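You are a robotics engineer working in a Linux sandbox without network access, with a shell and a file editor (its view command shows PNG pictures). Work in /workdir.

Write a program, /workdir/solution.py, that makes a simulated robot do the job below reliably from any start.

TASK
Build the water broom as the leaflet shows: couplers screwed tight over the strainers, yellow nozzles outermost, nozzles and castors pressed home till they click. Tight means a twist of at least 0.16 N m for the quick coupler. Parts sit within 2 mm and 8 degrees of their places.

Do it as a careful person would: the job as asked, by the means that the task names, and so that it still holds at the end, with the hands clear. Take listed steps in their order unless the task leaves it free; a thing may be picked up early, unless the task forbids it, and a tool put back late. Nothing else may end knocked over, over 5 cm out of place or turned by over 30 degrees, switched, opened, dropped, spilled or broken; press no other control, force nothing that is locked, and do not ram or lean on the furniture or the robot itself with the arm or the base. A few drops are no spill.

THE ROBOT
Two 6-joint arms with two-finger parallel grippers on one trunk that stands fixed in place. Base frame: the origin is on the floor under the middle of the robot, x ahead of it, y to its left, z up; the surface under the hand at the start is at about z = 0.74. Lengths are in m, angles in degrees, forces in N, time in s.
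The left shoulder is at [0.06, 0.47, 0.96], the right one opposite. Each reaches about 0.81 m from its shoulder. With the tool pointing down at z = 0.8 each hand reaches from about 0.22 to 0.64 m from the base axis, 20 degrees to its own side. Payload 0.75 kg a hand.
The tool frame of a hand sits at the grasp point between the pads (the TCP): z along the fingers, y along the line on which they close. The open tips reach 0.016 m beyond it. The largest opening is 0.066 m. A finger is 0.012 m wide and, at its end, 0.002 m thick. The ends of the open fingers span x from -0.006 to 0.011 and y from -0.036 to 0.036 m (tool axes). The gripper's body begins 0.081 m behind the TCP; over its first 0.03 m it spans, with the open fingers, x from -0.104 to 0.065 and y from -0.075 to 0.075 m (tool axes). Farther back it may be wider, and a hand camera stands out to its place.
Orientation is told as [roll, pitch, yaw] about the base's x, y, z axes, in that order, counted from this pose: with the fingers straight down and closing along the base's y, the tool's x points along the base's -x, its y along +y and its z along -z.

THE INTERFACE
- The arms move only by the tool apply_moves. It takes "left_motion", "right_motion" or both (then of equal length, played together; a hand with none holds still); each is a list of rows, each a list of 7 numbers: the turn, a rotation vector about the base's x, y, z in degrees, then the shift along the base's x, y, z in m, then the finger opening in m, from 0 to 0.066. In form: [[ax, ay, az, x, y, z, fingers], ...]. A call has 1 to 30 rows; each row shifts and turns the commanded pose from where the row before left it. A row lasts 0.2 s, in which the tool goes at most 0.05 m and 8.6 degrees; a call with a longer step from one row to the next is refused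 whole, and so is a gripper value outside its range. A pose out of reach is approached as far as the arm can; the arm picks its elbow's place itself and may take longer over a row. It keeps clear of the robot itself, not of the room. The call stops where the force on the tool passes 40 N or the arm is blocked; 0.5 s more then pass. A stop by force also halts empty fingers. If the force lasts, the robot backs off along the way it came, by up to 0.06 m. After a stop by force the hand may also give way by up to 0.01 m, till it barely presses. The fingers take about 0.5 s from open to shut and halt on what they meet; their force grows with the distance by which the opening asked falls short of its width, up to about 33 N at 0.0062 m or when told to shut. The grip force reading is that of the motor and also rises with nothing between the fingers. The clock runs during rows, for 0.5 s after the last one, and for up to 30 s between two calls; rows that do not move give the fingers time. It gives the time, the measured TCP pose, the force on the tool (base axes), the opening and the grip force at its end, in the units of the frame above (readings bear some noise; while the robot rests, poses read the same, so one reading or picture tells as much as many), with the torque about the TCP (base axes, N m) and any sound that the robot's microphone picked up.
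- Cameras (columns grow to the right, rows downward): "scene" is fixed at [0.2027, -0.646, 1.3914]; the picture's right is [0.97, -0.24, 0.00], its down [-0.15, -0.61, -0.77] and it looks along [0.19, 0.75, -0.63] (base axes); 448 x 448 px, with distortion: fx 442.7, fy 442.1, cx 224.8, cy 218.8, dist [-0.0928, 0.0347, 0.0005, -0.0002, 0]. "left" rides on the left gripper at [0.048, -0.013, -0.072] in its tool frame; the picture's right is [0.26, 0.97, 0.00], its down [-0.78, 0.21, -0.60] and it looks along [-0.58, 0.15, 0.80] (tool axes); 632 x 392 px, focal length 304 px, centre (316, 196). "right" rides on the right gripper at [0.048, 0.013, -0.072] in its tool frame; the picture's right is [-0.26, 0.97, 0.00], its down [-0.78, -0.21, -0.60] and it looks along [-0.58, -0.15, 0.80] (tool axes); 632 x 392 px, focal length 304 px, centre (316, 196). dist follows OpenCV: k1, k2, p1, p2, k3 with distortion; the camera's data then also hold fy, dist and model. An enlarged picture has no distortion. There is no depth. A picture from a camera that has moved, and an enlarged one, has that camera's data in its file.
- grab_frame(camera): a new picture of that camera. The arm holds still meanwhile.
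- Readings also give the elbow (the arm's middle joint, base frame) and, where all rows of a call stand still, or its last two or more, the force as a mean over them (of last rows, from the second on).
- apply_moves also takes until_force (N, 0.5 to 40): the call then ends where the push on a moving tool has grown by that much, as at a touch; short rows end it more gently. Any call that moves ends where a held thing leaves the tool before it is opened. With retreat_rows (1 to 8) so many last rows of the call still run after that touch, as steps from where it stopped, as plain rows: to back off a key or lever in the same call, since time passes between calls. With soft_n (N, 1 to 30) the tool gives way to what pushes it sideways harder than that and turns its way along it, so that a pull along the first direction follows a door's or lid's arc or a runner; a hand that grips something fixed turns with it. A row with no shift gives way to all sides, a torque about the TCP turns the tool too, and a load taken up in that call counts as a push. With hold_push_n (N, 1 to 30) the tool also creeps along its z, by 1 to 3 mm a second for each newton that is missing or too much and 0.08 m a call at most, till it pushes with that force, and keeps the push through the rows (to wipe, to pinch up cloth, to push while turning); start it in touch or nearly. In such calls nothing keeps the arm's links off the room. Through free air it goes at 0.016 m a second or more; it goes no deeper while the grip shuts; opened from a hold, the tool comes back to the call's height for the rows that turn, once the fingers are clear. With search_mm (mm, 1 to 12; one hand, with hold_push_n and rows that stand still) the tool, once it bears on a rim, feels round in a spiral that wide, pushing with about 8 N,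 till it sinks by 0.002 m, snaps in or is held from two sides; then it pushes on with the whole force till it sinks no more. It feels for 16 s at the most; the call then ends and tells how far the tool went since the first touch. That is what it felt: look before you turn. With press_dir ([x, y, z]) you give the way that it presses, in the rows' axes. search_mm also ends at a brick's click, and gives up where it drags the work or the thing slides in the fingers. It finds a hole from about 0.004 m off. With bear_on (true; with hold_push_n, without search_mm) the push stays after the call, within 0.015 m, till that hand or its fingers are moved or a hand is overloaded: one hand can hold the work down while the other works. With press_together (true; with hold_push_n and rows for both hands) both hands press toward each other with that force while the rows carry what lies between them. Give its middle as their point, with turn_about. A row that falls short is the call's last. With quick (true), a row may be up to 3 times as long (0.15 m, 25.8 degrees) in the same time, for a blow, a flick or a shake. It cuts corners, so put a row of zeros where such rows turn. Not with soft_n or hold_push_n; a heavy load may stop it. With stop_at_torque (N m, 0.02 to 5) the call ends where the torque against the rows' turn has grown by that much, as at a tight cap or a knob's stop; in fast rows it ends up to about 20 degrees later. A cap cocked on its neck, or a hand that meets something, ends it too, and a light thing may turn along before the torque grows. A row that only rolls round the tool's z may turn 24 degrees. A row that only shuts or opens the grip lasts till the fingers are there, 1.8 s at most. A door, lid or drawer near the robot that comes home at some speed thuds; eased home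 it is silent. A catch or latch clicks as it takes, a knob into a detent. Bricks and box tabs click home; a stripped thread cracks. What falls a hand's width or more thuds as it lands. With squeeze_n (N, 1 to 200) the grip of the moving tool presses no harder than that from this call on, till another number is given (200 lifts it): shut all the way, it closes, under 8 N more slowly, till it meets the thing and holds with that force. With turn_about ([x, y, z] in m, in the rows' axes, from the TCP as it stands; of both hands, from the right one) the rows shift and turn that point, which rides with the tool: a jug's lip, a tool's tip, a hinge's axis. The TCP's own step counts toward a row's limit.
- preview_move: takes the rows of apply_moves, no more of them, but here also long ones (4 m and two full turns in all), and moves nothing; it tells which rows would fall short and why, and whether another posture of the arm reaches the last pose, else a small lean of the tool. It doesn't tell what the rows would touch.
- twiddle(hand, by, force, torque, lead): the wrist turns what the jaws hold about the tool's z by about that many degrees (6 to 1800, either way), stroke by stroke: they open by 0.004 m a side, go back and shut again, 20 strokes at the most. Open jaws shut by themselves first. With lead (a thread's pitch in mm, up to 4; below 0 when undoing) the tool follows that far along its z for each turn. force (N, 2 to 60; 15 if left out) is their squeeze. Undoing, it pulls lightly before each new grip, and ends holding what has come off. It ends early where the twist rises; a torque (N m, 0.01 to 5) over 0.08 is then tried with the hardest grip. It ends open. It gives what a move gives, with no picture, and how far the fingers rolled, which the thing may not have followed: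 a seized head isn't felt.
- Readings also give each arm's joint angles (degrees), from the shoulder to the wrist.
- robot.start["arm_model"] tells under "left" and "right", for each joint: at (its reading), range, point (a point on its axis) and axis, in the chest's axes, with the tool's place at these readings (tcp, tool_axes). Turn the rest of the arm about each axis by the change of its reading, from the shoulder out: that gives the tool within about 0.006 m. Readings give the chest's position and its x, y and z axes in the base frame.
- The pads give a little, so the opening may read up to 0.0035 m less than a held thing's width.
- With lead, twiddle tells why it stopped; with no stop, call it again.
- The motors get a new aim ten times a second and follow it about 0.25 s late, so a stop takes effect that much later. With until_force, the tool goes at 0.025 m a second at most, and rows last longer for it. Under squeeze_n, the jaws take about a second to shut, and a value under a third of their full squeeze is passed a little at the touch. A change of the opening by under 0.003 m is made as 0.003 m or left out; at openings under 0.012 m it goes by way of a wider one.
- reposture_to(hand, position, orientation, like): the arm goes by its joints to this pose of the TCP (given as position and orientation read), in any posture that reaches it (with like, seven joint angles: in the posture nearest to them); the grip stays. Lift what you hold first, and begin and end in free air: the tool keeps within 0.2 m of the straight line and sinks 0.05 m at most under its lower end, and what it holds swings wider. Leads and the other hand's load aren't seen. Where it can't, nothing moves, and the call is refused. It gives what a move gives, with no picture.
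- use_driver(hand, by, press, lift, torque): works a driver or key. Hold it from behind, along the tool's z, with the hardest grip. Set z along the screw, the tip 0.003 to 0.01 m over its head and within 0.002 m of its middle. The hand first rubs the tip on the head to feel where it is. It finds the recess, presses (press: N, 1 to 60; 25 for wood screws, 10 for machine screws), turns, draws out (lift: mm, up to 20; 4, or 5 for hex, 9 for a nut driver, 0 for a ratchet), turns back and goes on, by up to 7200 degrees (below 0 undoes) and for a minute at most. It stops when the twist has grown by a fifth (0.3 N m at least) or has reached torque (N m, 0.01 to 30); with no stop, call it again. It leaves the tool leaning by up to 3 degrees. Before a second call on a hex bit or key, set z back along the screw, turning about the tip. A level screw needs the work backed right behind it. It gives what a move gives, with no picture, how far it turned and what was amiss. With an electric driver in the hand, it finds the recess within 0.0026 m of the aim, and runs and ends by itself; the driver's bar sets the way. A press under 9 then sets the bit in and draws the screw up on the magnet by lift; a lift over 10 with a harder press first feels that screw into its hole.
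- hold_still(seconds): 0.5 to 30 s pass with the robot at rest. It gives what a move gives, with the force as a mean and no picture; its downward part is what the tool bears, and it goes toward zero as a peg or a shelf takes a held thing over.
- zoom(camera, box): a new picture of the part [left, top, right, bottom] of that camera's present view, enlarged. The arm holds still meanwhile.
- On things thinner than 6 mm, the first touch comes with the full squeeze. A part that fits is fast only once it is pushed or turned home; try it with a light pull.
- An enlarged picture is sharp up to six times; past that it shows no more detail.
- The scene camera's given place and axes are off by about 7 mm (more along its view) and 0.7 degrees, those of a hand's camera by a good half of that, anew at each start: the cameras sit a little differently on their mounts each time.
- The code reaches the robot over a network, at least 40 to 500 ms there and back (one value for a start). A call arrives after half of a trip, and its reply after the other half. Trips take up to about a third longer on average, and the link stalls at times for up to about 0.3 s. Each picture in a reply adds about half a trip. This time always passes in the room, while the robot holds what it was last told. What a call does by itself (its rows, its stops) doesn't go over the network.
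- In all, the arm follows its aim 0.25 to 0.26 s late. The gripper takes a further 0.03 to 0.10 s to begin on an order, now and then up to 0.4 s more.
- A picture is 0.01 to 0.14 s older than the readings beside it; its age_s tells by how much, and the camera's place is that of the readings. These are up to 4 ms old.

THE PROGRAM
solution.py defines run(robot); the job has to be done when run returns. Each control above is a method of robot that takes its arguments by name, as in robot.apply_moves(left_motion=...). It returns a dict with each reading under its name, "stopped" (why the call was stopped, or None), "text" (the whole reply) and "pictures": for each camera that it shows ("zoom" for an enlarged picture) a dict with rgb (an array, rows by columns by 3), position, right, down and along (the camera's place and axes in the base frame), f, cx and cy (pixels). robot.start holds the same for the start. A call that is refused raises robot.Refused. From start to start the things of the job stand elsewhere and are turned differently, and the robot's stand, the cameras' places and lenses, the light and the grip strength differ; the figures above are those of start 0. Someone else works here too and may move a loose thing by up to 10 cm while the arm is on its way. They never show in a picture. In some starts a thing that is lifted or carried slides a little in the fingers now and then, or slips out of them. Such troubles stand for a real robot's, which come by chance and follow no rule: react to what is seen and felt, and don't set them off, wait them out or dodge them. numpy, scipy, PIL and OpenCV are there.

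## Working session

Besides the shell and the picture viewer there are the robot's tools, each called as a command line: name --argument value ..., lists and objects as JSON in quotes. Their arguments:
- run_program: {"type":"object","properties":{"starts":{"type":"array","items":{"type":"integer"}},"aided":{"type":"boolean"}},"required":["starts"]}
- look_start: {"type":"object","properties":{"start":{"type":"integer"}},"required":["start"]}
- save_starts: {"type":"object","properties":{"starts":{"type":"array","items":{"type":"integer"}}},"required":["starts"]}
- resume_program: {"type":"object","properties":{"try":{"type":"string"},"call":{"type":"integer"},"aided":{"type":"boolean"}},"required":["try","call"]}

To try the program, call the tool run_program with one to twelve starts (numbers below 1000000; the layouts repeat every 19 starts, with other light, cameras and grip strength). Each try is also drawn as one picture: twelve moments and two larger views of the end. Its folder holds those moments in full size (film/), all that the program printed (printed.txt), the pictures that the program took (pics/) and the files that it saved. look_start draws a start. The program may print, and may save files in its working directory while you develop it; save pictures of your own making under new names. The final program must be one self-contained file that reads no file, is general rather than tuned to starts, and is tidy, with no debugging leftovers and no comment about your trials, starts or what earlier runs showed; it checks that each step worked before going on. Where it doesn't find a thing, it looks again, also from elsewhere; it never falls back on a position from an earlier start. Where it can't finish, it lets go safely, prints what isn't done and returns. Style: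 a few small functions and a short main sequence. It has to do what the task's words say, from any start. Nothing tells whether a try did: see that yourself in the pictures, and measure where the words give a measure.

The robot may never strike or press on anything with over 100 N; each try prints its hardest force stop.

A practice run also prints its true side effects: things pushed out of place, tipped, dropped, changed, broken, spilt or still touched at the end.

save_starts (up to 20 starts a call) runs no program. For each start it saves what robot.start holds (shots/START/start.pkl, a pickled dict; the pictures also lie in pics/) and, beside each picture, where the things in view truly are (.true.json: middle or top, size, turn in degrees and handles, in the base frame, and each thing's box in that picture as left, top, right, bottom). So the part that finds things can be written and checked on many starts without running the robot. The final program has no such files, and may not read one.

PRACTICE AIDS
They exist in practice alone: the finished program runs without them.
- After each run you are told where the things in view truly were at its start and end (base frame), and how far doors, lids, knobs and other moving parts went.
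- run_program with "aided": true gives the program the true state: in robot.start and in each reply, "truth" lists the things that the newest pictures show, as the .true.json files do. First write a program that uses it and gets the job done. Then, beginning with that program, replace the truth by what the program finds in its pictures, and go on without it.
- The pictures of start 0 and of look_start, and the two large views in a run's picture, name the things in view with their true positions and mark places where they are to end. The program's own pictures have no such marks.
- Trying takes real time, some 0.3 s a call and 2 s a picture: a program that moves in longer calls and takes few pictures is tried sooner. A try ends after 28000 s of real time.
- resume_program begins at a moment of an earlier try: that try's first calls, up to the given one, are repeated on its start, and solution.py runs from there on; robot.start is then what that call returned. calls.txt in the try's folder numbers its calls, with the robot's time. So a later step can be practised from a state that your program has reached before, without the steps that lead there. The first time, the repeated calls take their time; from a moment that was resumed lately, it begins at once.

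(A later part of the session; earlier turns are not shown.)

```bash
cd /workdir && cat plan.py task.py work.py rec.py build.py mk.sh
```

```text
from scene import *


# ---------------------------------------------------------------- choosing grasps

class Obstacles:
    """The table, the bench and the parts, as convex solids."""

    def __init__(self, parts):
        things = [(BENCH, PLACE), (SURROUNDINGS, PLACE)] + [(p.kind.shape, p.T) for p in parts]
        self.planes = [planes @ inv(T) for shape, T in things for planes in shape.solids]
        corners = [apply(T, c) for shape, T in things for c in shape.corners]
        self.lo, self.hi = (np.array([f(c, 0) for c in corners]) + d for f, d in ((np.min, -0.012), (np.max, 0.012)))

    def room(self, pts, margin=0.0):
        """The least room that the points have beyond their margins, up to a few mm."""
        room = np.minimum(pts[:, 2] + MM - margin, 5 * MM).min()
        margin = margin * np.ones(len(pts))
        for k in np.flatnonzero(((self.lo < pts.max(0)) & (self.hi > pts.min(0))).all(1)):
            near = ((pts > self.lo[k]) & (pts < self.hi[k])).all(1)
            if near.any():
                planes = self.planes[k]
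                room = min(room, ((pts[near] @ planes[:, :3].T + planes[:, 3]).max(1) - margin[near]).min())
        return room


@functools.lru_cache(None)
def hand_cloud(opening, back=0.0):
    """The gripper's points, with those that it sweeps when it backs off, and the margin that each should keep."""
    pts = hand_points(opening)
    margin = 1.5 * MM + 0.03 * (0.016 - pts[:, 2])
    if back:
        return np.r_[pts, pts[::2] - UP * back], np.r_[margin, margin[::2]]
    return pts, margin


def hand_room(obstacles, T, opening, back=0.0):
    pts, margin = hand_cloud(round(opening, 4), back)
    return obstacles.room(apply(T, pts), margin)


def grasp_pose(kind, tilt, depth, around=0.0):
    """The tool in the part's frame, tilted against its axis, with the axis so deep between the fingertips."""
    R = tool_axes(around, tilt)
    drop = -min(R[2] @ [x * MM, 0, depth] for x in (-4.3, 6))
    height = max(kind.grip, kind.low + drop) if abs(tilt) < 70 * DEG else kind.grip
    return pose(UP * height - R[:, 2] * (0.016 - depth), R)


def usable(arm, T):
    """The joints' ease at T and above it, where the tool points down enough."""
    if T[2, 2] > -np.cos(66 * DEG) or abs(T[2, 1]) > 0.45:
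        return -1
    return min(arm.ease(T), arm.ease(shifted(T, UP * 0.05)) + 1, arm.ease(shifted(T, UP * 0.12)) + 5)


def merit(ease, room):
    return min(ease, 12) / 12 + min(room, 4 * MM) / (2 * MM) - 3 * (room < 0)


Grasp = collections.namedtuple("Grasp", "merit arm tilt around G opening")
DEPTHS = 9 * MM, 6.5 * MM, 4 * MM
BACK_OFF = 0.04
HEADINGS = np.arange(24) * 15 * DEG
SEATING_TILTS = np.array([25, 33, 40, 46, 52, 57, 62]) * DEG
CARRYING_TILTS = np.array([0, 15, -15, 30, -30, 45, 55, 70, -70, 90, -90, 110, -110, 125, -125, 135, -135, 145]) * DEG
GOOD = 1.5


def grasps(arm, kind, T, obstacles, tilts):
    """The best way to take a part at T for each of the tilts."""
    found = []
    level = np.arctan2(-T[2, 1], -T[2, 0])
    upright = abs(T[2, 2]) > 0.8
    arounds = HEADINGS if upright else level + np.r_[0, 12, -12, 24, -24, 180, 168, 192, 156, 204] * DEG
    if kind is CASTOR:
        arounds = [a * DEG + side for a in (0, 10, -10, 20, -20) for side in (-np.pi / 2, np.pi / 2)]
    for tilt in tilts:
        options = []
        for around in arounds:
            ease = usable(arm, T @ grasp_pose(kind, tilt, DEPTHS[0], around))
            for depth, spare in itertools.product(DEPTHS, (12 * MM, 7 * MM)) if ease > 0 else ():
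                G, opening = grasp_pose(kind, tilt, depth, around), 2 * kind.girth + spare
                room = hand_room(obstacles, T @ G, opening, BACK_OFF)
                worth = merit(ease, room) + (depth + spare / 2 - 15 * MM) / (6 * MM) - 3 * abs((T @ G)[2, 1])
                options.append(Grasp(worth, arm, tilt, around, G, opening))
                if room > 3 * MM or room < -12 * MM:
                    break
        found += [max(options, key=lambda g: g.merit)] if options else []
    return found


def setting(arm, kind, G, poses, obstacles):
    """The merit and the tool pose of the best of the poses to set a part down in."""
    options = [(-99, None)]
    for T in poses:
        ease = usable(arm, T @ G)
        if ease > 0:
            room = hand_room(obstacles, T @ G, 2 * kind.girth + 8 * MM, BACK_OFF)
            options.append((merit(ease, room) + ease / 100, T @ G))
    return max(options, key=lambda o: o[0])


def seatings(kind, point):
    turns = np.array([90, 87, 93, -90, -87, -93]) * DEG if kind is CASTOR else HEADINGS
    return [pose(point, turn(UP * a)) for a in turns]


Move = collections.namedtuple("Move", "merit part grasp tool direct")


class Planner:
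    """Finds the next move that brings a part of some kind to a seat: straight there, or by a resting place
    from which it can be taken in a better way or by the other arm."""

    def __init__(self, arms, parts, kind, seat):
        self.arms, self.parts, self.kind, self.seat = arms, parts, kind, seat
        fitted = Obstacles([p for p in parts if p.seat is not None and np.linalg.norm((p.T[:3, 3] - seat)[:2]) > 0.01])
        arounds = (70 * DEG, 90 * DEG, 110 * DEG) if kind is CASTOR else (0,)
        self.tilts = {arm: [tilt for tilt in SEATING_TILTS if any(
            setting(arm, kind, grasp_pose(kind, tilt, DEPTHS[0], a), seatings(kind, seat), fitted)[0] > 0
            for a in arounds)] for arm in arms}

    def direct(self, part, T, obstacles, seat_obstacles):
        moves = [Move(-99, part, None, None, True)]
        for arm in self.arms:
            for grasp in grasps(arm, self.kind, T, obstacles, self.tilts[arm]):
                if grasp.merit > min(moves[-1].merit, 0):
                    worth, tool = setting(arm, self.kind, grasp.G, seatings(self.kind, self.seat), seat_obstacles)
                    moves.append(Move(min(worth, grasp.merit) + 0.1 * (worth + grasp.merit) - 0.5 * grasp.tilt,
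                                      part, grasp, tool, True))
                    moves.sort(key=lambda m: m.merit)
        return moves[-1]

    def resting_places(self, others):
        places = [support(p) for p in grid((-0.255, -0.1), (-0.2, 0.26), 0.02)]
        flat = [p for p in places if all(support(p + d)[2] == p[2] for d in circle(0.6 * self.kind.height + 0.008, 0, 8))
                and (p[2] == 0 or (p[0] > -0.14 and abs(p[1]) < 0.16 and self.kind is not CASTOR))]
        space = [min([np.linalg.norm((o.centre - p)[:2]) - o.kind.height / 2 for o in others] + [0.08]) for p in flat]
        middle = np.mean([arm.root[1, 3] for arm in self.arms])
        ranked, chosen = sorted(zip(flat, space), key=lambda f: 0.1 * abs(f[0][1] - middle) - f[1]), []
        for p, room in ranked:
            if room > 0.6 * self.kind.height + 0.008 and all(np.linalg.norm(p - c) > 0.05 for c in chosen):
                chosen.append(p)
        return chosen[:8]

    def rests(self, grasp, point):
        """The poses in which a part held by grasp can be left at point."""
        kind, side = self.kind, grasp.around + np.pi * (grasp.tilt < 0)
        if kind is CASTOR:
            side = np.sign(np.sin(side)) * np.pi / 2
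        if abs(grasp.tilt) < 50 * DEG and kind in (STRAINER, COUPLER, SPACER):
            return [pose(point, turn(UP * a)) for a in HEADINGS[::4]]
        if kind is SPACER and abs(grasp.tilt) < 60 * DEG:
            return [pose(point, turn(UP * a)) for a in HEADINGS[::2]]
        return [pose(point + UP * kind.radius - heading(a) * kind.height / 2,
                     turn(UP * a) @ turn(EY * np.pi / 2) @ turn(-UP * side)) for a in HEADINGS[::2]]

    def relay(self, part, others, obstacles, seat_obstacles):
        firsts = [g for arm in self.arms for g in grasps(arm, self.kind, part.T, obstacles, CARRYING_TILTS)]
        best = Move(-99, part, None, None, False)
        firsts = sorted(firsts, key=lambda g: 0.3 * (part.T @ g.G)[2, 2] - g.merit)[:5]
        for point in self.resting_places(others):
            onward = {}
            for grasp in firsts:
                for T in self.rests(grasp, point) if grasp.merit > best.merit + 0.1 else ():
                    worth, tool = setting(grasp.arm, self.kind, grasp.G, [T], obstacles)
                    if worth > best.merit + 0.1:
                        key = tuple(T[:3, 2].round(2))
                        if key not in onward:
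                            onward[key] = self.direct(part, T, obstacles, seat_obstacles).merit
                        best = max(best, Move(min(worth, grasp.merit, onward[key]), part, grasp, tool, False),
                                   key=lambda m: m.merit)
            if best.merit > min(GOOD + 0.5, firsts[0].merit - 0.2 if firsts else -100):
                break
        return best

    def best(self):
        """The best move for any loose part of the kind."""
        loose = [p for p in self.parts if p.kind is self.kind and p.seat is None]
        moves, scenes = [], []
        for part in loose:
            others = [p for p in self.parts if p is not part]
            scenes.append((part, others, Obstacles(others), Obstacles(
                [p for p in others if p.seat is None or np.linalg.norm((p.T[:3, 3] - self.seat)[:2]) > 0.01])))
            moves.append(self.direct(part, part.T, *scenes[-1][2:]))

        def worth(move):
            return move.merit - 0.8 * (not move.direct) - 0.5 * move.part.failures

        for scene in scenes:
            if max(map(worth, moves)) < GOOD - 0.5:
                moves.append(self.relay(*scene))
        return max(moves, key=worth, default=None)
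from plan import *


def overview(arm, point, distance=0.33):
    """A tool pose from which the camera sees a point of the table as steeply as the arm's reach allows."""
    for tilt in range(-20, 50, 5):
        R = tool_axes(arm.bearing(point), tilt * DEG)
        T = pose(point - R @ apply(arm.mount, unit(np.array([0.03, -0.27, 1])) * distance), R)
        if arm.ease(T) > 5:
            break
    return T


class Survey:
    def __init__(self, robot):
        self.arms = [Arm(robot, "left"), Arm(robot, "right")]
        self.parts = []

    def go(self, arm, T, *more, rest=True):
        """Parks the other arm, and brings this one to T over everything."""
        for other in self.arms:
            if other is not arm and not other.parked:
                self.park(other)
        arm.error = np.zeros(6)
        return arm.follow(arm.travel(T) + list(more), rest)

    def park(self, arm):
        arm.follow(arm.travel(arm.root @ pose((0.23, 0, 0.09), DOWN)))
        arm.parked = True

    def find_bench(self):
        for k, arm in enumerate(self.arms):
            point = np.array([0.5, 0.08, 0]) if k == 0 else np.array([-0.05, -0.08, 0])
            self.go(arm, overview(arm, point))
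            pic, camera = arm.picture(), arm.camera
            fingers = (fingers_shape(arm.width), inv(arm.mount), MM)
            free = ~outline(pic, fingers[0].corners, fingers[1], 4)
            near = (np.array([0.57, 0.07, 0]), 0.12, 0.2) if k == 0 else (np.zeros(3), 0.06, 0.06)
            poses = [pose(near[0], turn(UP * a * DEG)) for a in range(-12, 13, 3)]
            shifts = grid((-near[1], near[1]), (-near[2], near[2]), 0.005)
            fits = []
            for T in likeliest(pic, camera, BENCH, poses, shifts, free, 4):
                T = inv(camera) @ T
                fits.append(fit([pic], [(BENCH, PLACE)], T, spread(3, 6), [fingers], reaches=(6, 3, 3)))
            T, share, count, _ = max(fits, key=lambda f: (f[1] - 0.5) * f[2])
            if k == 0:
                shift = (camera @ T)[:3, 3] * [1, 1, 0]
                for each in self.arms:
                    each.root = shifted(each.root, -shift)
            arm.learn(inv(T) @ inv(arm.mount))
            say('bench', arm.hand, share, count, arm.error * U6, arm.root[:3, 3] * 1e3)
            self.scan(arm)

    def scan(self, arm):
        """Adds the parts that the camera shows now and that are not known yet."""
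        view = View(arm, self.parts)
        for colour, point in view.spots():
            kinds = [kind for kind in KINDS if kind.colour == colour or (colour, kind) == ("brass", YELLOW)]
            size = kinds[0].height

            def known(point, reach):
                return any(p.kind in kinds and np.linalg.norm((p.centre - point)[:2]) < reach for p in self.parts)

            if not known(point, 0.5 * size + 0.002) and view.shows(point + UP * 0.012, 0.6 * size):
                score, kind, T = view.identify(kinds, point)
                say('  spot', colour, point * 1e3, round(score, 2), kind and kind.name)
                if score > LIKELY and not known(Part(kind, T).centre, 0.012):
                    self.parts.append(Part(kind, T))

    def survey(self):
        for arm, places in ((self.arms[1], ((-0.05, -0.22), (-0.22, -0.2), (-0.22, -0.05))),
                            (self.arms[0], ((-0.22, 0.08), (-0.22, 0.25), (-0.05, 0.28), (-0.05, 0.12)))):
            for x, y in places:
                self.go(arm, overview(arm, np.array([x, y, 0])))
                self.scan(arm)
from task import *


def tolerance(turning, shifting, rising=None):
    return np.r_[np.array([1, 1, 3]) * turning * DEG, np.array([shifting, shifting, rising or shifting]) * MM]


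def in_hand(arm):
    """How a held part may lie in the fingers, about its last known place, in the camera's axes."""
    axes = inv(arm.mount)[:3, :3]
    return np.kron(np.eye(2), axes) @ np.diag(np.r_[np.array([1.5, 6, 1.5]) * DEG, np.array([3, 0.7, 3]) * MM])


class Job(Survey):
    def relocate(self, view, part):
        """Looks for the part anew where it was last seen."""
        arm, kind = view.arm, part.kind
        pic = arm.enlarged(view.pic, part.centre, 0.6 * kind.height + 0.012)
        T, share, count = fit_part([pic], arm.camera, kind, part.T, spread(4, 4), view.screens())
        score = evidence(pic, kind, inv(arm.camera) @ T, share, colours(pic, arm.table)[kind.colour], view.free(pic))
        say('  relocate', view.sure, round(view.share, 2), view.count, view.moved[0], view.moved[1] * U6, 'score', round(score, 2), count, gap(T, part.T) * U6)
        if score < LIKELY or count < 40:
            score, _, T = recognise(pic, arm.camera, [kind], support(part.centre), arm.table, view.free(pic), view.screens())
            say('  recognise', score, T is not None and gap(T, part.T) * U6)
        if score > LIKELY:
            part.T = T
        return score > LIKELY

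    def pick(self, move):
        part, grasp, arm = move.part, move.grasp, move.grasp.arm
        planned = part.T
        arm.opening = WIDE
        self.go(arm, planned @ grasp.G @ pose(-UP * BACK_OFF))
        if not self.relocate(View(arm, self.parts), part):
            return False
        goal = (part.T if part.kind is CASTOR else frame(part.T[:3, 3], part.T[:3, 2], planned[:3, 0])) @ grasp.G
        arm.follow([grasp.opening] + arm.line(goal, 0.008), rest=True)
        say('  approach miss', gap(goal, arm.tool) * U6)
        arm.settle(goal, tolerance(3, 1.2), 3)
        say('  settled miss', gap(goal, arm.tool) * U6)
        arm.follow([0.0])
        arm.held, arm.grip = part, inv(arm.tool) @ part.T
        arm.grip[1, 3] -= apply(arm.grip, UP * part.kind.grip)[1]
        say('  width', arm.width * 1e3, 'want', 2e3 * part.kind.girth)
        arm.follow(arm.line(shifted(arm.tool, UP * 0.03), 0.01))
        self.inspect(arm)
        return True

    def inspect(self, arm, point=None):
        """Sees where the camera is and how the part lies in the fingers."""
        kind, before = arm.held.kind, arm.grip
        view = View(arm, self.parts)
        middle = apply(arm.tool @ arm.grip, UP * kind.height / 2)
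        radius = 0.5 * kind.height + 0.008
        if point is not None:
            middle, radius = (middle + point) / 2, radius + np.linalg.norm(middle - point) / 2
        pic = arm.enlarged(view.pic, middle, radius)
        T, share, count = fit_part([pic], arm.camera, kind, arm.tool @ arm.grip, in_hand(arm), view.screens())
        arm.grip = inv(arm.tool) @ T
        say('  inhand', round(share, 2), count, gap(arm.grip, before) * U6, 'bench', view.sure, round(view.share, 2), view.count, view.moved[0], view.moved[1] * U6)
        if point is not None:
            e = arm.error
            view.refine(pic)
            say('  refine', round(view.share, 2), view.count, (arm.error - e) * U6, 'part at', (arm.tool @ arm.grip)[:3, 3] * 1e3, 'axis', (arm.tool @ arm.grip)[:2, 2] / DEG)
        return share

    def over(self, arm, point):
        """The tool pose that holds the part upright at point, turned as it is now."""
        T = arm.tool @ arm.grip
        return frame(point, UP, T[:3, 0]) @ inv(arm.grip)

    def align(self, arm, point, allowed=0.6):
        for _ in range(4):
            self.inspect(arm, point - UP * 0.008)
            goal, limits = self.over(arm, point), tolerance(1.5, allowed, 1.5)
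            if arm.correction(goal, limits)[0] < 1:
                return True
            arm.settle(goal, limits, 3)
            say('  aligned', gap(goal, arm.tool) * U6)
        return False

    def let_go(self, arm):
        part = arm.held
        part.T, arm.held = arm.tool @ arm.grip, None
        arm.follow([2 * part.kind.girth + 9 * MM], onward=True)
        arm.follow(arm.line(arm.tool @ pose(-UP * BACK_OFF), 0.01), rest=True)

    def fetch(self, kind, seat, above):
        """Brings a part of the kind over its seat."""
        for _ in range(5):
            move = Planner(self.arms, self.parts, kind, seat).best()
            arm = move.grasp.arm
            say('move', kind.name, move.part.centre * 1e3, arm.hand, 'tilt', move.grasp.tilt / DEG, 'direct', move.direct, 'merit', move.merit)
            if not self.pick(move):
                move.part.failures += 1
                continue
            T = move.tool @ inv(move.grasp.G)
            if move.direct:
                now = arm.grip[:3, :3].T @ inv(move.grasp.G)[:3, :3]
                T = frame(seat + UP * above, UP, (move.tool @ arm.grip)[:3, 0])
                self.go(arm, T @ inv(arm.grip))
                return arm
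            T = frame(T[:3, 3], T[:3, 2], (move.tool @ arm.grip)[:3, 0]) @ inv(arm.grip)
            self.go(arm, shifted(T, UP * 0.015))
            self.inspect(arm)
            arm.follow(arm.line(shifted(T, -UP * 0.002), 0.004), rest=True)
            self.let_go(arm)
import pickle, time, os
np.set_printoptions(linewidth=200, suppress=True, precision=1)
U6 = np.array([1 / DEG] * 3 + [1e3] * 3)
class Rec:
    def __init__(s, robot):
        s.r = robot; s.start = robot.start; s.Refused = robot.Refused; s.f = open('log.pk', 'wb'); s.n = 0; s.truth = None
        s.note('start', {}, robot.start)
    def note(s, n, k, r, dt=0):
        r = dict(r); r['pictures'] = {c: dict(p, rgb=None, jpg=cv2.imencode('.jpg', p['rgb'], [cv2.IMWRITE_JPEG_QUALITY, 97])[1]) for c, p in r.get('pictures', {}).items()}
        r['n'] = s.n; r['arms'] = {a.hand: (a.tool, a.q, a.mount, a.width, a.held and a.held.kind.name, a.grip) for a in JOB.arms} if JOB else None
        s.truth = r.get('truth') or s.truth
        pickle.dump((n, k, r, dt), s.f); s.f.flush()
    def __getattr__(s, n):
        f = getattr(s.r, n)
        def g(**k):
            t = time.time(); r = f(**k); s.n += 1; s.note(n, k, r, time.time() - t)
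            if r.get('stopped'): say('   STOPPED', r['stopped'])
            for line in r.get('text', '').split('\n'):
                if n not in ('grab_frame', 'zoom') and not line.startswith(('time', 'left_', 'right_', 'chest', 'left joints', 'right joints')) and line.strip(): say('   TEXT', line)
            return r
        return g
JOB = None
def say(*a):
    print(f'[{REC.n}]', *a, file=LOG, flush=True)
def checkpoint(job, label):
    say('checkpoint', label)
    arms = [{k: (job.parts.index(v) if k == 'held' and v is not None else v) for k, v in vars(a).items() if k not in ('robot', 'reply')} for a in job.arms]
    pickle.dump(dict(n=REC.n, arms=arms, parts=[dict(vars(p), kind=p.kind.name) for p in job.parts],
                     rest={k: v for k, v in vars(job).items() if k not in ('arms', 'parts', 'robot')}), open(f'ck_{label}.pkl', 'wb'))
def restore(robot, run, label):
    S = pickle.load(open(f'/workdir/runs/{run}/ck_{label}.pkl', 'rb')); job = Job.__new__(Job); REC.n = S['n']
    job.parts = []; job.arms = []; vars(job).update(S['rest']); job.robot = robot
    for d in S['parts']:
        p = Part([k for k in KINDS if k.name == d['kind']][0], d['T']); vars(p).update({k: v for k, v in d.items() if k != 'kind'}); job.parts.append(p)
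    for d in S['arms']:
        a = Arm.__new__(Arm); vars(a).update(d); a.robot = robot; a.reply = robot.start; a.held = None if d['held'] is None else job.parts[d['held']]; job.arms.append(a)
    return job
def begin(robot, resume=None):
    global REC, LOG, JOB
    LOG = open('say.txt', 'w'); REC = Rec(robot)
    JOB = restore(REC, *resume) if resume else Job(REC)
    return JOB
import sys,re
out=[]
for f in sys.argv[1:]:
    s=open(f).read()
    s=re.sub(r'(?m)^from (geo|models|arm|see|scene|plan|task|work|rec) import \*\n','',s)
    out.append(s.strip('\n')+'\n')
open('solution.py','w').write('\n\n'.join(out))
#!/bin/bash
cd /workdir && python3 build.py geo.py models.py see.py arm.py scene.py plan.py task.py work.py rec.py "$@" && python3 -c "import ast;ast.parse(open('solution.py').read())"
```

```bash
cd /workdir; cat e7.py; cat lay.py; cat t10.py; cat show.py
```

```text
def truth(robot, arm, label, y, name='jet strainer', pic=True):
    p = arm.picture()
    if pic: arm.enlarged(p, np.array([0, y, 50]) * MM, 0.025)
    T = arm.tool @ arm.grip
    cs = [t for t in robot.truth or [] if t['name'] == name and t['centre'][2] > 0.775]
    say(label, 'est', T[:3, 3] * 1e3, T[:2, 2] / DEG, 'F', np.array(arm.reply[arm.hand + '_force']), 'w', round(arm.width * 1e3, 1), [(t['centre'], t['yaw'], t['tilt'], t['foot_top_z']) for t in cs])
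def seek(robot, arm, push, wide=4):
    arm.take_in(robot.apply_moves(**{arm.hand + '_motion': [[0, 0, 0, 0, 0, 0, 0]] * 10}, hold_push_n=push, search_mm=wide, press_dir=[0, 0, -1]))
    arm.lag, arm.aim = 0 * arm.lag, arm.q
    say({k: v for k, v in arm.reply.items() if not k.startswith(('left', 'right', 'chest', 'text', 'pic', 'truth'))})
def st(arm, label):
    r = arm.reply
    say(label, np.array(r[arm.hand + '_position']) * 1e3, r[arm.hand + '_orientation'], r[arm.hand + '_force'], r.get('heard'), r['time'])
def run(robot):
    job = begin(robot, ('023_start4', 'ca')); robot = job.robot
    arm = job.arms[1]
    y = PINS[0]
    seek(robot, arm, 3); st(arm, 'seek')
    seek(robot, arm, 3); st(arm, 'seek')
    arm.take_in(robot.apply_moves(right_motion=[[0, 0, 0, 0, 0, -0.004, 0]] * 5, until_force=1)); st(arm, 'until')
    arm.aim = arm.q
    part = arm.held
    job.let_go(arm); st(arm, 'backed')
    job.relocate(View(arm, job.parts), part)
    say('castor', part.T[:3, 3] * 1e3, part.T[:2, 2] / DEG)
    part.seat = y
    checkpoint(job, 'top')
    top = apply(part.T, np.array([3, 0, 67.3]) * MM)
    R = tool_axes(arm.bearing(top), 35 * DEG)
    T = pose(top + UP * 0.006 - R @ (np.array([6, 0, 16]) * MM), R)
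    arm.opening = 0.0
    job.go(arm, shifted(T, UP * 0.01))
    View(arm, job.parts)
    arm.settle(T, tolerance(2, 1, 1.5), 3); st(arm, 'over')
    truth(robot, arm, 'over', y, 'swivel castor')
    for push in (12, 18, 26):
        arm.take_in(robot.apply_moves(right_motion=[[0, 0, 0, 0, 0, 0, 0]] * 15, hold_push_n=push, press_dir=[0, 0, -1])); st(arm, f'pressed {push}')
        truth(robot, arm, 'pressed', y, 'swivel castor')
        if arm.reply.get('heard'): break
    arm.follow(arm.line(shifted(arm.tool, UP * 0.04), 0.01), rest=True); st(arm, 'lifted')
    truth(robot, arm, 'end', y, 'swivel castor')
from plan import *
import json,glob,pickle
np.set_printoptions(linewidth=200,suppress=True,precision=1)
KN={'jet strainer':STRAINER,'quick coupler':COUPLER,'yellow nozzle':YELLOW,'green nozzle':GREEN,'height spacer':SPACER,'swivel castor':CASTOR}
def things(s):
    out={}
    for f in glob.glob(f'shots/{s}/pics/*.true.json'):
        for t in json.load(open(f))['things']: out[(t['name'],tuple(t['centre']))]=t
    return list(out.values())
def fake(hand,bar):
    a=Arm.__new__(Arm); a.hand=hand; a.side=1 if hand=='left' else -1
    a.root=pose(np.array([0.06-bar[0],0.47*a.side-bar[1],0.22])); a.offsets=np.zeros(6); a.bias=np.eye(4); a.error=np.zeros(6); a.held=None; return a
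if __name__=='__main__':
    for s in range(19):
        T=things(s); print(s,[t['centre'] for t in T if t['name']=='spray bar'],len([t for t in T if t['name'] in KN]),[t['centre'] for t in T if t['name']=='broom leaflet'])
from lay import *
def run_len(ok):
    best=(0,0); i=0
    for k,g in itertools.groupby(ok):
        n=len(list(g))
        if k: best=max(best,(n,i))
        i+=n
    return best
H=np.arange(-120,121,4)*DEG
for bx,by in ((0.55,-0.005),(0.55,0.045),(0.55,0.145),(0.60,-0.005),(0.60,0.045),(0.60,0.095)):
    arms=[fake(h,(bx,by)) for h in ('left','right')]
    order=sorted(PORTS,key=lambda y:abs(y*MM+by))
    for k,y in enumerate(order):
        obs=Obstacles([Part(COUPLER,pose(np.array([0,o,33])*MM)) for o in order[:k]]+[Part(STRAINER,pose(np.array([0,o,33.8])*MM)) for o in order[k+1:]]); out=f'{bx} {by} {y:6.1f} '
        for z in (61,43):
            res=[]
            for arm in arms:
                for tilt in (30,34,38,42,46,50,54,58,62,66):
                    Ts=[pose(np.array([0,y,z])*MM,tool_axes(a,tilt*DEG))@pose(-UP*(0.009 if z>50 else 0.011)) for a in H]
                    ok=[arm.ease(T)>5 and hand_room(obs,T,0.037)>-1.5*MM for T in Ts]
                    n,i=run_len(ok); res.append((4*(n-1),arm.hand[0],tilt,round(H[i]/DEG)))
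            out+=' | '+str(sorted(res)[::-1][:3])
        print(out)
import sys
from dev import *
from scene import *
def pics(run, ns, overlay=True):
    L={e[2]['n']:e for e in load(run,False)}; out=[]
    for n in ns:
        r=L[n][2]
        if not r['pictures']: print(n,'no picture'); continue
        p=list(r['pictures'].values())[0]; p['rgb']=cv2.imdecode(p['jpg'],1); im=np.ascontiguousarray(p['rgb'][::-1,::-1] if L[n][1].get('camera')!='scene' else p['rgb'])
        cv2.putText(im,str(n),(4,16),0,0.6,(0,255,255),2); out.append(im)
    return out
if __name__=='__main__':
    a=sys.argv; tile(pics(a[1],[int(x) for x in a[4:]]),'v/a.png',int(a[2]),float(a[3]))
```

View /workdir/start0/pics/000_scene.png

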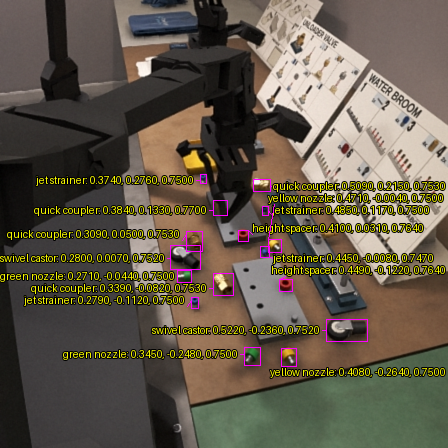

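```bash
cd /workdir && for f in e3.py e4.py e5.py e6.py; do echo "== $f"; cat $f; done; ls runs | tail -30
```

```text
== e3.py
def run(robot):
    job = begin(robot)
    job.find_bench(); job.survey(); checkpoint(job, 'survey')
    for y in PORTS:
        seat = np.array([0, y, PORT_TOP - 11]) * MM
        arm = job.fetch(STRAINER, seat, 0.019)
        job.align(arm, seat + UP * 0.014)
        arm.follow(arm.line(job.over(arm, seat + UP * 0.0), 0.002), rest=True)
        job.inspect(arm, seat)
        part = arm.held
        job.let_go(arm)
        part.T = pose(seat)
        job.relocate(View(arm, job.parts), part)
        say('final', part.T[:3, 3] * 1e3, part.T[:2, 2] / DEG)
        part.T, part.seat = pose(seat), y
        checkpoint(job, f's{y:.0f}')
    seat = np.array([0, PORTS[2], 35]) * MM
    arm = job.fetch(COUPLER, seat, 0.028)
    job.align(arm, seat + UP * 0.022)
    checkpoint(job, 'c')
== e4.py
def run(robot):
    job = begin(robot); rng = np.random.default_rng(1); out = []
    L, R = job.arms
    for arm, other in ((L, R), (R, L)):
        job.park(other)
        arm.follow(arm.travel(arm.base @ pose((0.4, 0.1 * arm.side, 0.95), tool_axes(-0.8 * arm.side, 0.3))))
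        n = 0
        while n < 130:
            p = np.array([rng.uniform(0.23, 0.45), rng.uniform(-0.3, 0.45), rng.choice([0.76, 0.8, 0.88])])
            T = pose(p, tool_axes(rng.uniform(-np.pi, np.pi), rng.uniform(0, 66) * DEG) @ turn(UP * np.pi * rng.integers(2)))
            w = p - HAND * T[:3, 2]
            if usable(arm, arm.base @ T) <= 0 or w[0] > 0.22: continue
            n += 1
            q0, q1 = arm.q, inverse(arm.shoulder, T); P = [forward(arm.shoulder, q) for q in np.linspace(q0, q1, 13)]
            rows = [[*(g[:3] / DEG).tolist(), *g[3:].tolist(), 0.03] for g in (gap(a, b) for a, b in zip(P[1:], P))]
            try: t = REC.r.preview_move(**{arm.hand + '_motion': rows})['text']
            except robot.Refused as e: t = 'refused ' + str(e)
            out.append((arm.hand, P, t))
    pickle.dump(out, open('prev.pkl', 'wb'))
== e5.py
def run(robot):
    job = begin(robot); arm = job.arms[0]; rng = np.random.default_rng(1); out = []
    cmd = [forward(arm.q)]
    def send(qs, tag, **kw):
        rows = []
        for q in qs:
            g = gap(forward(q), cmd[0]); cmd[0] = forward(q)
            n = int(np.linalg.norm(g[3:]) / 0.049) + 1; g = g / n; rows += [[*(g[:3] / DEG).tolist(), *g[3:].tolist(), 0.066]] * n
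        arm.take_in(REC.apply_moves(left_motion=rows, **kw)); r = arm.reply
        say(tag, np.delete(r['left_joint angles'], 2) * [-1, 1, 1, -1, 1, -1], np.array2string((arm.q - qs[-1]) / DEG, precision=2), gap(forward(arm.q), cmd[0])[3:] * 1e3, r['time'])
    q = np.array([-41, 52, 55, 20, 42, -30]) * DEG
    send(np.linspace(arm.q, q, 25)[1:], 'go'); send([q] * 15, 'wait')
    for j, step, n in ((4, 0.1, 14), (4, -0.02, 8), (1, 0.15, 10), (2, 0.1, 10), (0, 0.1, 8), (3, 0.1, 8)):
        for k in range(n):
            q = q + np.eye(6)[j] * step * DEG; send([q], f'j{j} {step}')
    for k in range(8):
        q1 = q + 0.1 * DEG; send(np.linspace(q, q1, 11)[1:], 'slow all'); q = q1
== e6.py
STIFF = np.array([35, 80, 100, 8, 30, 6.0])
def push_offset(arm, point, force):
    J = arm.jacobian()
    return J.T @ np.r_[np.cross(point - arm.tool[:3, 3], force), force] / STIFF
def truth(robot, arm, label, pic=True):
    p = arm.picture()
    if pic: arm.enlarged(p, np.array([0, PORTS[2], 50]) * MM, 0.035)
    T = arm.tool @ arm.grip
    cs = [t for t in robot.truth if t['name'] == 'quick coupler' and t['centre'][2] > 0.78]
    say(label, 'est', T[:3, 3] * 1e3, T[:2, 2] / DEG, 'F', np.array(arm.reply['right_force']), 'M', np.array(arm.reply['right_torque']) * 100, 'w', round(arm.width * 1e3, 1), [(t['centre'], t['yaw'], t['tilt'], t['foot_top_z']) for t in cs])
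def run(robot):
    job = begin(robot, ('019_start4', 'd')); robot = job.robot
    arm = job.arms[1]
    seat = np.array([0, PORTS[2], 35]) * MM
    T0 = about(seat, UP * 30 * DEG) @ job.over(arm, seat * [1, 1, 0] + UP * 0.0165)
    def cone(a0, a1, step=8): return [arm.joints(about(seat, UP * a * DEG) @ T0) for a in np.linspace(a0, a1, int(abs(a1 - a0) / step) + 2)[1:]]
    say('lowest', apply(T0, hand_points(0.03))[:, 2].min() * 1e3)
    for k in range(2):
        arm.follow([0.044, 0.044], onward=True)
        arm.follow(cone(-30, 35), rest=True)
        arm.settle(about(seat, UP * 35 * DEG) @ T0, tolerance(2, 1.2), 2)
        truth(robot, arm, 'back', True)
        arm.follow([0.0], onward=True)
        if k == 0:
            arm.follow(cone(35, -30, 4), onward=True, stop_at_torque=0.25)
            say(arm.reply['text'])
            truth(robot, arm, 'turned', True)
            continue
        for a in range(35, -30, -8):
            arm.follow(cone(a, a - 8), onward=True)
            truth(robot, arm, f'turned {a - 8} ff {arm.reply["right_finger_force"]}', False)
    arm.follow([0.044, 0.044], onward=True)
    arm.follow(arm.line(arm.tool @ pose(-UP * BACK_OFF), 0.01), rest=True)
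    truth(robot, arm, 'end')
009_start0
009_start1
009_start2
009_start3
009_start4
009_start5
009_start6
009_start7
009_start8
009_start9
010_start0
010_start16
010_start17
011_start1
011_start4
012_start4
013_start1
013_start4
014_start1
014_start4
015_start1
016_start1
017_start4
018_start4
019_start4
020_start4
021_start4
022_start4
023_start4
024_start4
```

```bash
cd /workdir && cat runs/023_start4/say.txt | cut -c1-230 | head -120
```

```text
[350]   relocate True 0.74 663 1 [-0.1 -0.6 -0.2 -1.1 -0.9 -0.1] score 1.03 401 [-0.2 -0.9 10.8  0.7  0.2  0.1]
[350] coupler [ 0.7 28.3 33.1]
[350] move green nozzle [-204.3   72.2   10.1] left tilt -70.0 direct False merit 1.6220032212639215
[354]   relocate True 0.82 882 1 [-0.1  0.5 -0.  -0.2  0.7  1.6] score 0.84 370 [-0.  -0.  -0.  -0.6  0.1  1.1]
[355]   approach miss [-0.3 -0.1  0.4  3.  -0.7 -0.4]
[358]   settled miss [ 0.3 -0.1 -0.8  1.2  0.9  0.6]
[359]   width 19.5 want 21.0
[362]   inhand 0.63 282 [-0.   0.2 -0.  -0.  -0.2 -0.3] bench True 0.83 493 1 [ 0.1  0.1  0.1 -0.3 -0.4  0.4]
[365]   inhand 0.62 282 [-0.   0.  -0.1 -0.1  0.1  0.2] bench True 0.91 132 1 [ 0.1  0.4  0.1 -0.9  0.1  1.2]
[368] move green nozzle [-254.3  -62.1   11.1] left tilt 52.0 direct True merit 2.2470061204919314
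[372]   relocate True 0.75 174 1 [-0.2  0.2 -0.  -0.4 -0.8  1. ] score 0.93 371 [-0.2  0.1  3.   2.7 -0.6 -0.8]
[373]   approach miss [-0.3 -0.3 -0.1  1.6 -1.2  2.8]
[374]   settled miss [-0.5  0.1  0.3  0.4 -0.3  1. ]
[375]   width 19.5 want 21.0
[378]   inhand 0.74 335 [-0.1 -0.5  0.2  0.3 -0.2 -0.5] bench False 0.82 82 1 [ 0.2 -0.  -0.2  0.4  0.3  0.1]
[381]   inhand 0.77 302 [-0.1 -0.4  0.2 -0.9  0.4  3. ] bench True 0.78 164 1 [ 0.  -0.6 -0.2 -0.9  0.9 -0.4]
[381]   refine 0.82 359 [-0.1 -0.4  0.2 -0.5 -0.   0.2] part at [ 0.1 26.1 77.2] axis [ 2.1 -1.7]
[383]   aligned [-0.6 -0.6 -0.5 -1.1 -0.6  0.4]
[385]   inhand 0.78 313 [ 0.   0.1 -0.   0.1 -0.  -0.1] bench True 0.78 225 1 [-0.1 -0.2 -0.1  0.3  0.  -0.3]
[385]   refine 0.82 434 [-0.1  0.  -0.1 -0.1  0.   0.1] part at [ 1.2 29.  71.3] axis [ 0.6 -0.6]
[387]   aligned [-0.2 -0.3 -0.6 -0.2  0.4 -0.4]
[389]   inhand 0.77 310 [-0.  -0.1  0.1 -0.1  0.1  0.1] bench True 0.79 225 1 [ 0.1  0.1 -0.   0.3 -0.1  0. ]
[389]   refine 0.82 435 [-0.  -0.  -0.  -0.2 -0.   0.1] part at [ 0.3 28.  72.2] axis [ 0.2 -0.3]
[389] checkpoint n
[391] hover est [ 0.3 27.9 72.2] [ 0.2 -0.3] F [0.2 0.2 0.3] w 19.5 [([0.55, 0.023, 0.827], -162.0, 0, [0.814, 0.84])]
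[392]    STOPPED stopped in row 10 (left hand): it sank and bears again, or is held from two sides; the commanded pose is now the measured one
[392]    TEXT the left tool went since the first touch: [-0.0009, 0.0008, -0.0066]
[392]    TEXT stopped in row 10 (left hand): it sank and bears again, or is held from two sides; the commanded pose is now the measured one
[392] {'stopped': 'stopped in row 10 (left hand): it sank and bears again, or is held from two sides; the commanded pose is now the measured one', 'time': 535.9, 'the left tool went since the first touch': [-0.0009, 0.0008, -0.006
[394] searched 4 est [ 1.2 27.2 61.4] [-0.8  0.2] F [-1.6  0.8  2.1] w 19.5 [([0.55, 0.022, 0.817], -163.0, 1, [0.803, 0.83])]
[396]   inhand 0.63 317 [-0.3  1.3  0.4  0.3  0.1 -0.6] bench True 0.72 387 1 [-0.2 -0.3 -0.4  0.2  1.   0. ]
[396]   refine 0.74 702 [ 0.1  0.   0.2  0.1 -0.1 -0.1] part at [ 1.  28.3 61.5] axis [ 0.1 -0.5]
[397]    STOPPED stopped in row 10 (left hand): it sank and bears again, or is held from two sides; the commanded pose is now the measured one
[397]    TEXT the left tool went since the first touch: [-0.0003, 0.0014, -0.0072]
[397]    TEXT heard: snap
[397]    TEXT stopped in row 10 (left hand): it sank and bears again, or is held from two sides; the commanded pose is now the measured one
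[397] {'stopped': 'stopped in row 10 (left hand): it sank and bears again, or is held from two sides; the commanded pose is now the measured one', 'time': 551.6, 'the left tool went since the first touch': [-0.0003, 0.0014, -0.007
[399] searched 12 est [ 2.9 29.2 54.9] [-1.5  0.4] F [-1.7  2.1  4.6] w 19.5 [([0.551, 0.023, 0.81], -165.0, 1, [0.797, 0.824])]
[401]   inhand 0.56 320 [-0.1  2.3  0.1  0.3  0.1 -1.8] bench True 0.7 460 1 [ 0.  -0.9 -0.1 -1.1 -1.2 -0.4]
[401]   refine 0.69 708 [-0.  -0.1  0.1  0.  -0.  -0.1] part at [ 0.8 28.6 55.3] axis [-0.2 -0.4]
[402]    TEXT the left tool went since the first touch: [-0.0028, 0.0004, -0.0015]
[402] {'stopped': None, 'time': 570.1, 'the left tool went since the first touch': [-0.0028, 0.0004, -0.0015]}
[404] searched 25 est [ 0.7 27.9 54.3] [-3.3  1.1] F [-1.5  2.2 11.2] w 19.5 [([0.55, 0.023, 0.81], -165.0, 1, [0.797, 0.824])]
[406]   inhand 0.59 317 [-0.1  0.9  0.2 -0.3  0.1 -0.9] bench True 0.71 420 1 [ 0.1  0.8 -0.2  0.9  0.3  0.8]
[406]   refine 0.66 670 [ 0.   0.   0.1  0.2 -0.  -0.1] part at [ 0.9 28.6 55.6] axis [-1.8  0.5]
[410]   relocate True 0.72 815 1 [ 0.1  0.1  0.5  0.5  0.1 -1.9] score 0.89 345 [ 0.7 -0.5  0.   0.1 -0.   0.2]
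[410] nozzle [ 1.  28.5 55.7]
[410] checkpoint n2
[410] move spacer [-212.7 -182.1    9.2] right tilt 25.0 direct True merit 1.9956309395183711
[414]   relocate True 0.83 946 1 [-0.2  0.1 -0.3  0.5  0.   0.3] score 1.09 214 [ 0.2  0.4  0.  -0.4 -0.3 -1.4]
[415]   approach miss [ 0.3  0.1  0.8 -1.2  2.9  0. ]
[416]   settled miss [ 0.2  0.5  0.5  0.5 -0.7 -0.1]
[417]   width 20.5 want 21.8
[420]   inhand 0.61 161 [ 0.6 -1.6 -0.3 -1.1 -0.1  1.4] bench True 0.81 655 1 [-0.   0.1  0.1 -0.4  0.2  0.1]
[423]   inhand 0.76 162 [ 1.   0.6 -0.4  0.9 -0.2  1.5] bench True 0.71 392 1 [-0.  -0.1  0.1  0.5 -0.4 -1.2]
[423]   refine 0.69 511 [-0.2 -0.1  0.1  0.2  0.3 -0.5] part at [  -2.  -147.7   63.6] axis [-0.1  2.3]
[425]   aligned [ 0.1 -0.9  0.4  0.  -0.7 -1.3]
[427]   inhand 0.77 162 [ 0.1  0.  -0.1 -0.  -0.   0.1] bench True 0.71 496 1 [ 0.3 -0.4  0.  -0.7  0.1  0.6]
[427]   refine 0.69 703 [ 0.  -0.  -0.1 -0.4 -0.2  0.2] part at [  -1.  -149.6   69.8] axis [ 0.4 -0.3]
[429] hover est [  -1.2 -149.7   69.6] [ 0.4 -0.3] F [ 3.2  2.2 -0.3] w 20.5 [([0.547, -0.155, 0.82], -136.0, 177, [0.812, 0.828])]
[430]    STOPPED stopped in row 10 (right hand): it sank and bears again, or is held from two sides; the commanded pose is now the measured one
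[430]    TEXT the right tool went since the first touch: [-0.0004, -0.0009, -0.0322]
[430]    TEXT stopped in row 10 (right hand): it sank and bears again, or is held from two sides; the commanded pose is now the measured one
[430] {'stopped': 'stopped in row 10 (right hand): it sank and bears again, or is held from two sides; the commanded pose is now the measured one', 'time': 612.1, 'the right tool went since the first touch': [-0.0004, -0.0009, -0.
[432] searched est [   1.  -148.8   31.4] [-0.5 -1. ] F [-1.  -1.8  0.5] w 20.5 [([0.55, -0.154, 0.781], -136.0, 178, [0.774, 0.789])]
[436]   relocate True 0.73 562 1 [ 0.1  0.5  0.2  1.3 -0.2 -0.2] score 1.0 185 [ 0.6 -0.7  0.   0.6  0.6 -0.7]
[436] spacer [   0.6 -149.4   32.3]
[436] checkpoint sp
[436] move castor [-158.9 -133.9   28.2] right tilt 52.0 direct True merit 2.246034319297651
[439]   relocate True 0.86 404 1 [0.2 0.8 0.1 1.5 0.4 1.2] score 1.12 331 [-0.1 -0.   0.1 -0.7 -1.1  1. ]
[440]   approach miss [-0.   0.4 -0.1 -1.8 -0.5 -1.5]
[441]   settled miss [-0.1 -0.   0.1  0.5 -0.   0.1]
[442]   width 21.1 want 21.8
[445]   inhand 0.9 232 [-0.6  0.1  0.1 -0.8  0.3 -0.5] bench False 0.89 95 1 [ 0.1  0.1  0.  -0.  -0.3  0.2]
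[448]   inhand 0.9 225 [ 0.1 -0.4  0.  -0.4 -0.   0.5] bench True 0.78 185 1 [ 0.7  0.2 -0.9  0.3 -1.3  0.2]
[448]   refine 0.82 386 [ 0.1  0.1 -0.3 -0.   0.1 -0. ] part at [   0.3 -150.1   73.3] axis [0.3 0.4]
[450]   aligned [-0.1  0.1  0.1 -0.9 -0.8 -0.3]
[452]   inhand 0.89 225 [-0.3  0.1 -0.3  0.   0.  -0.1] bench True 0.84 194 1 [ 0.2  0.5 -0.3  0.3  0.  -0.2]
[452]   refine 0.85 415 [-0.   0.1 -0.1  0.1  0.  -0. ] part at [   1.4 -149.    68.6] axis [ 0.5 -0.3]
[454]   aligned [ 0.  -0.2  0.6 -0.4 -0.6 -1.2]
[456]   inhand 0.9 225 [ 0.3  0.   0.2  0.  -0.  -0. ] bench True 0.84 193 1 [ 0.1 -0.  -0.  -0.1 -0.2  0.2]
[456]   refine 0.85 412 [-0.   0.   0.  -0.   0.1  0.1] part at [   0.7 -149.4   69.7] axis [ 0.3 -0.1]
[456] checkpoint ca
[458] hover est [   0.8 -149.3   69.8] [ 0.2 -0.1] F [-0.8 -0.6  0.6] w 21.1 [([0.549, -0.15, 0.845], 94.0, 1, [0.811, 0.878])]
[459]    STOPPED stopped in row 10 (right hand): it sank and bears again, or is held from two sides; the commanded pose is now the measured one
[459]    TEXT the right tool went since the first touch: [-0.0008, -0.0015, -0.0174]
[459]    TEXT stopped in row 10 (right hand): it sank and bears again, or is held from two sides; the commanded pose is now the measured one
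[459] {'stopped': 'stopped in row 10 (right hand): it sank and bears again, or is held from two sides; the commanded pose is now the measured one', 'time': 648.5, 'the right tool went since the first touch': [-0.0008, -0.0015, -0.
[461] searched 4 est [   1.6 -150.1   48.2] [-1.  -0.8] F [-1.5 -1.2  2. ] w 21.1 [([0.549, -0.151, 0.823], 94.0, 1, [0.789, 0.857])]
[463]   inhand 0.86 250 [ 0.3  2.3  0.6  2.   0.6 -2.1] bench True 0.72 226 7 [-1.1 -1.   0.5 -0.1  0.8 -0.5]
[463]   refine 0.71 504 [ 0.  -0.3  0.1 -0.  -0.1 -0.1] part at [  -1.  -149.1   47.5] axis [-0. -0.]
[464]    TEXT the right tool went since the first touch: [-0.0019, -0.0009, -0.0006]
[464] {'stopped': None, 'time': 667.0, 'the right tool went since the first touch': [-0.0019, -0.0009, -0.0006]}
[466] searched 12 est [  -1.6 -149.5   47.1] [-3.1 -1. ] F [5.1 2.2 8.1] w 20.8 [([0.548, -0.152, 0.823], 95.0, 2, [0.789, 0.857])]
[468]   inhand 0.86 231 [-0.3  2.5 -0.3  0.   0.1 -0.5] bench True 0.8 220 1 [-0.2 -0.1 -0.2 -0.2  0.4 -0. ]
[468]   refine 0.78 456 [ 0.  -0.   0.  -0.1 -0.  -0. ] part at [  -2.3 -149.2   47.3] axis [-0.7 -0.5]
[469]    STOPPED stopped in row 10 (right hand): it sank and bears again, or is held from two sides; the commanded pose is now the measured one
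[469]    TEXT the right tool went since the first touch: [0.0023, 0.0005, -0.0031]
[469]    TEXT heard: snap
[469]    TEXT stopped in row 10 (right hand): it sank and bears again, or is held from two sides; the commanded pose is now the measured one
[469] {'stopped': 'stopped in row 10 (right hand): it sank and bears again, or is held from two sides; the commanded pose is now the measured one', 'time': 678.1, 'the right tool went since the first touch': [0.0023, 0.0005, -0.00
[471] searched 25 est [   0.4 -149.    44.5] [-2.2 -1.3] F [-2.3 -1.3  3.5] w 21.1 [([0.55, -0.152, 0.822], 95.0, 0, [0.788, 0.855])]
[473]   inhand 0.9 233 [ 0.1  2.9 -1.3 -0.8 -0.3 -1.8] bench True 0.77 218 1 [-0.  -0.4 -0.2 -0.6  0.5  0.2]
[473]   refine 0.75 450 [-0.  -0.3 -0.  -0.2  0.  -0. ] part at [  -1.4 -149.    46.3] axis [-0.1  0. ]
[477]   relocate True 0.72 319 1 [ 0.1  0.1  0.5  0.2 -0.4 -1.1] score 1.18 295 [-0.2 -1.5  1.4  2.7 -0.8  0.2]
[477] castor [   1.3 -149.7   46.5]
[477] checkpoint ca2
```

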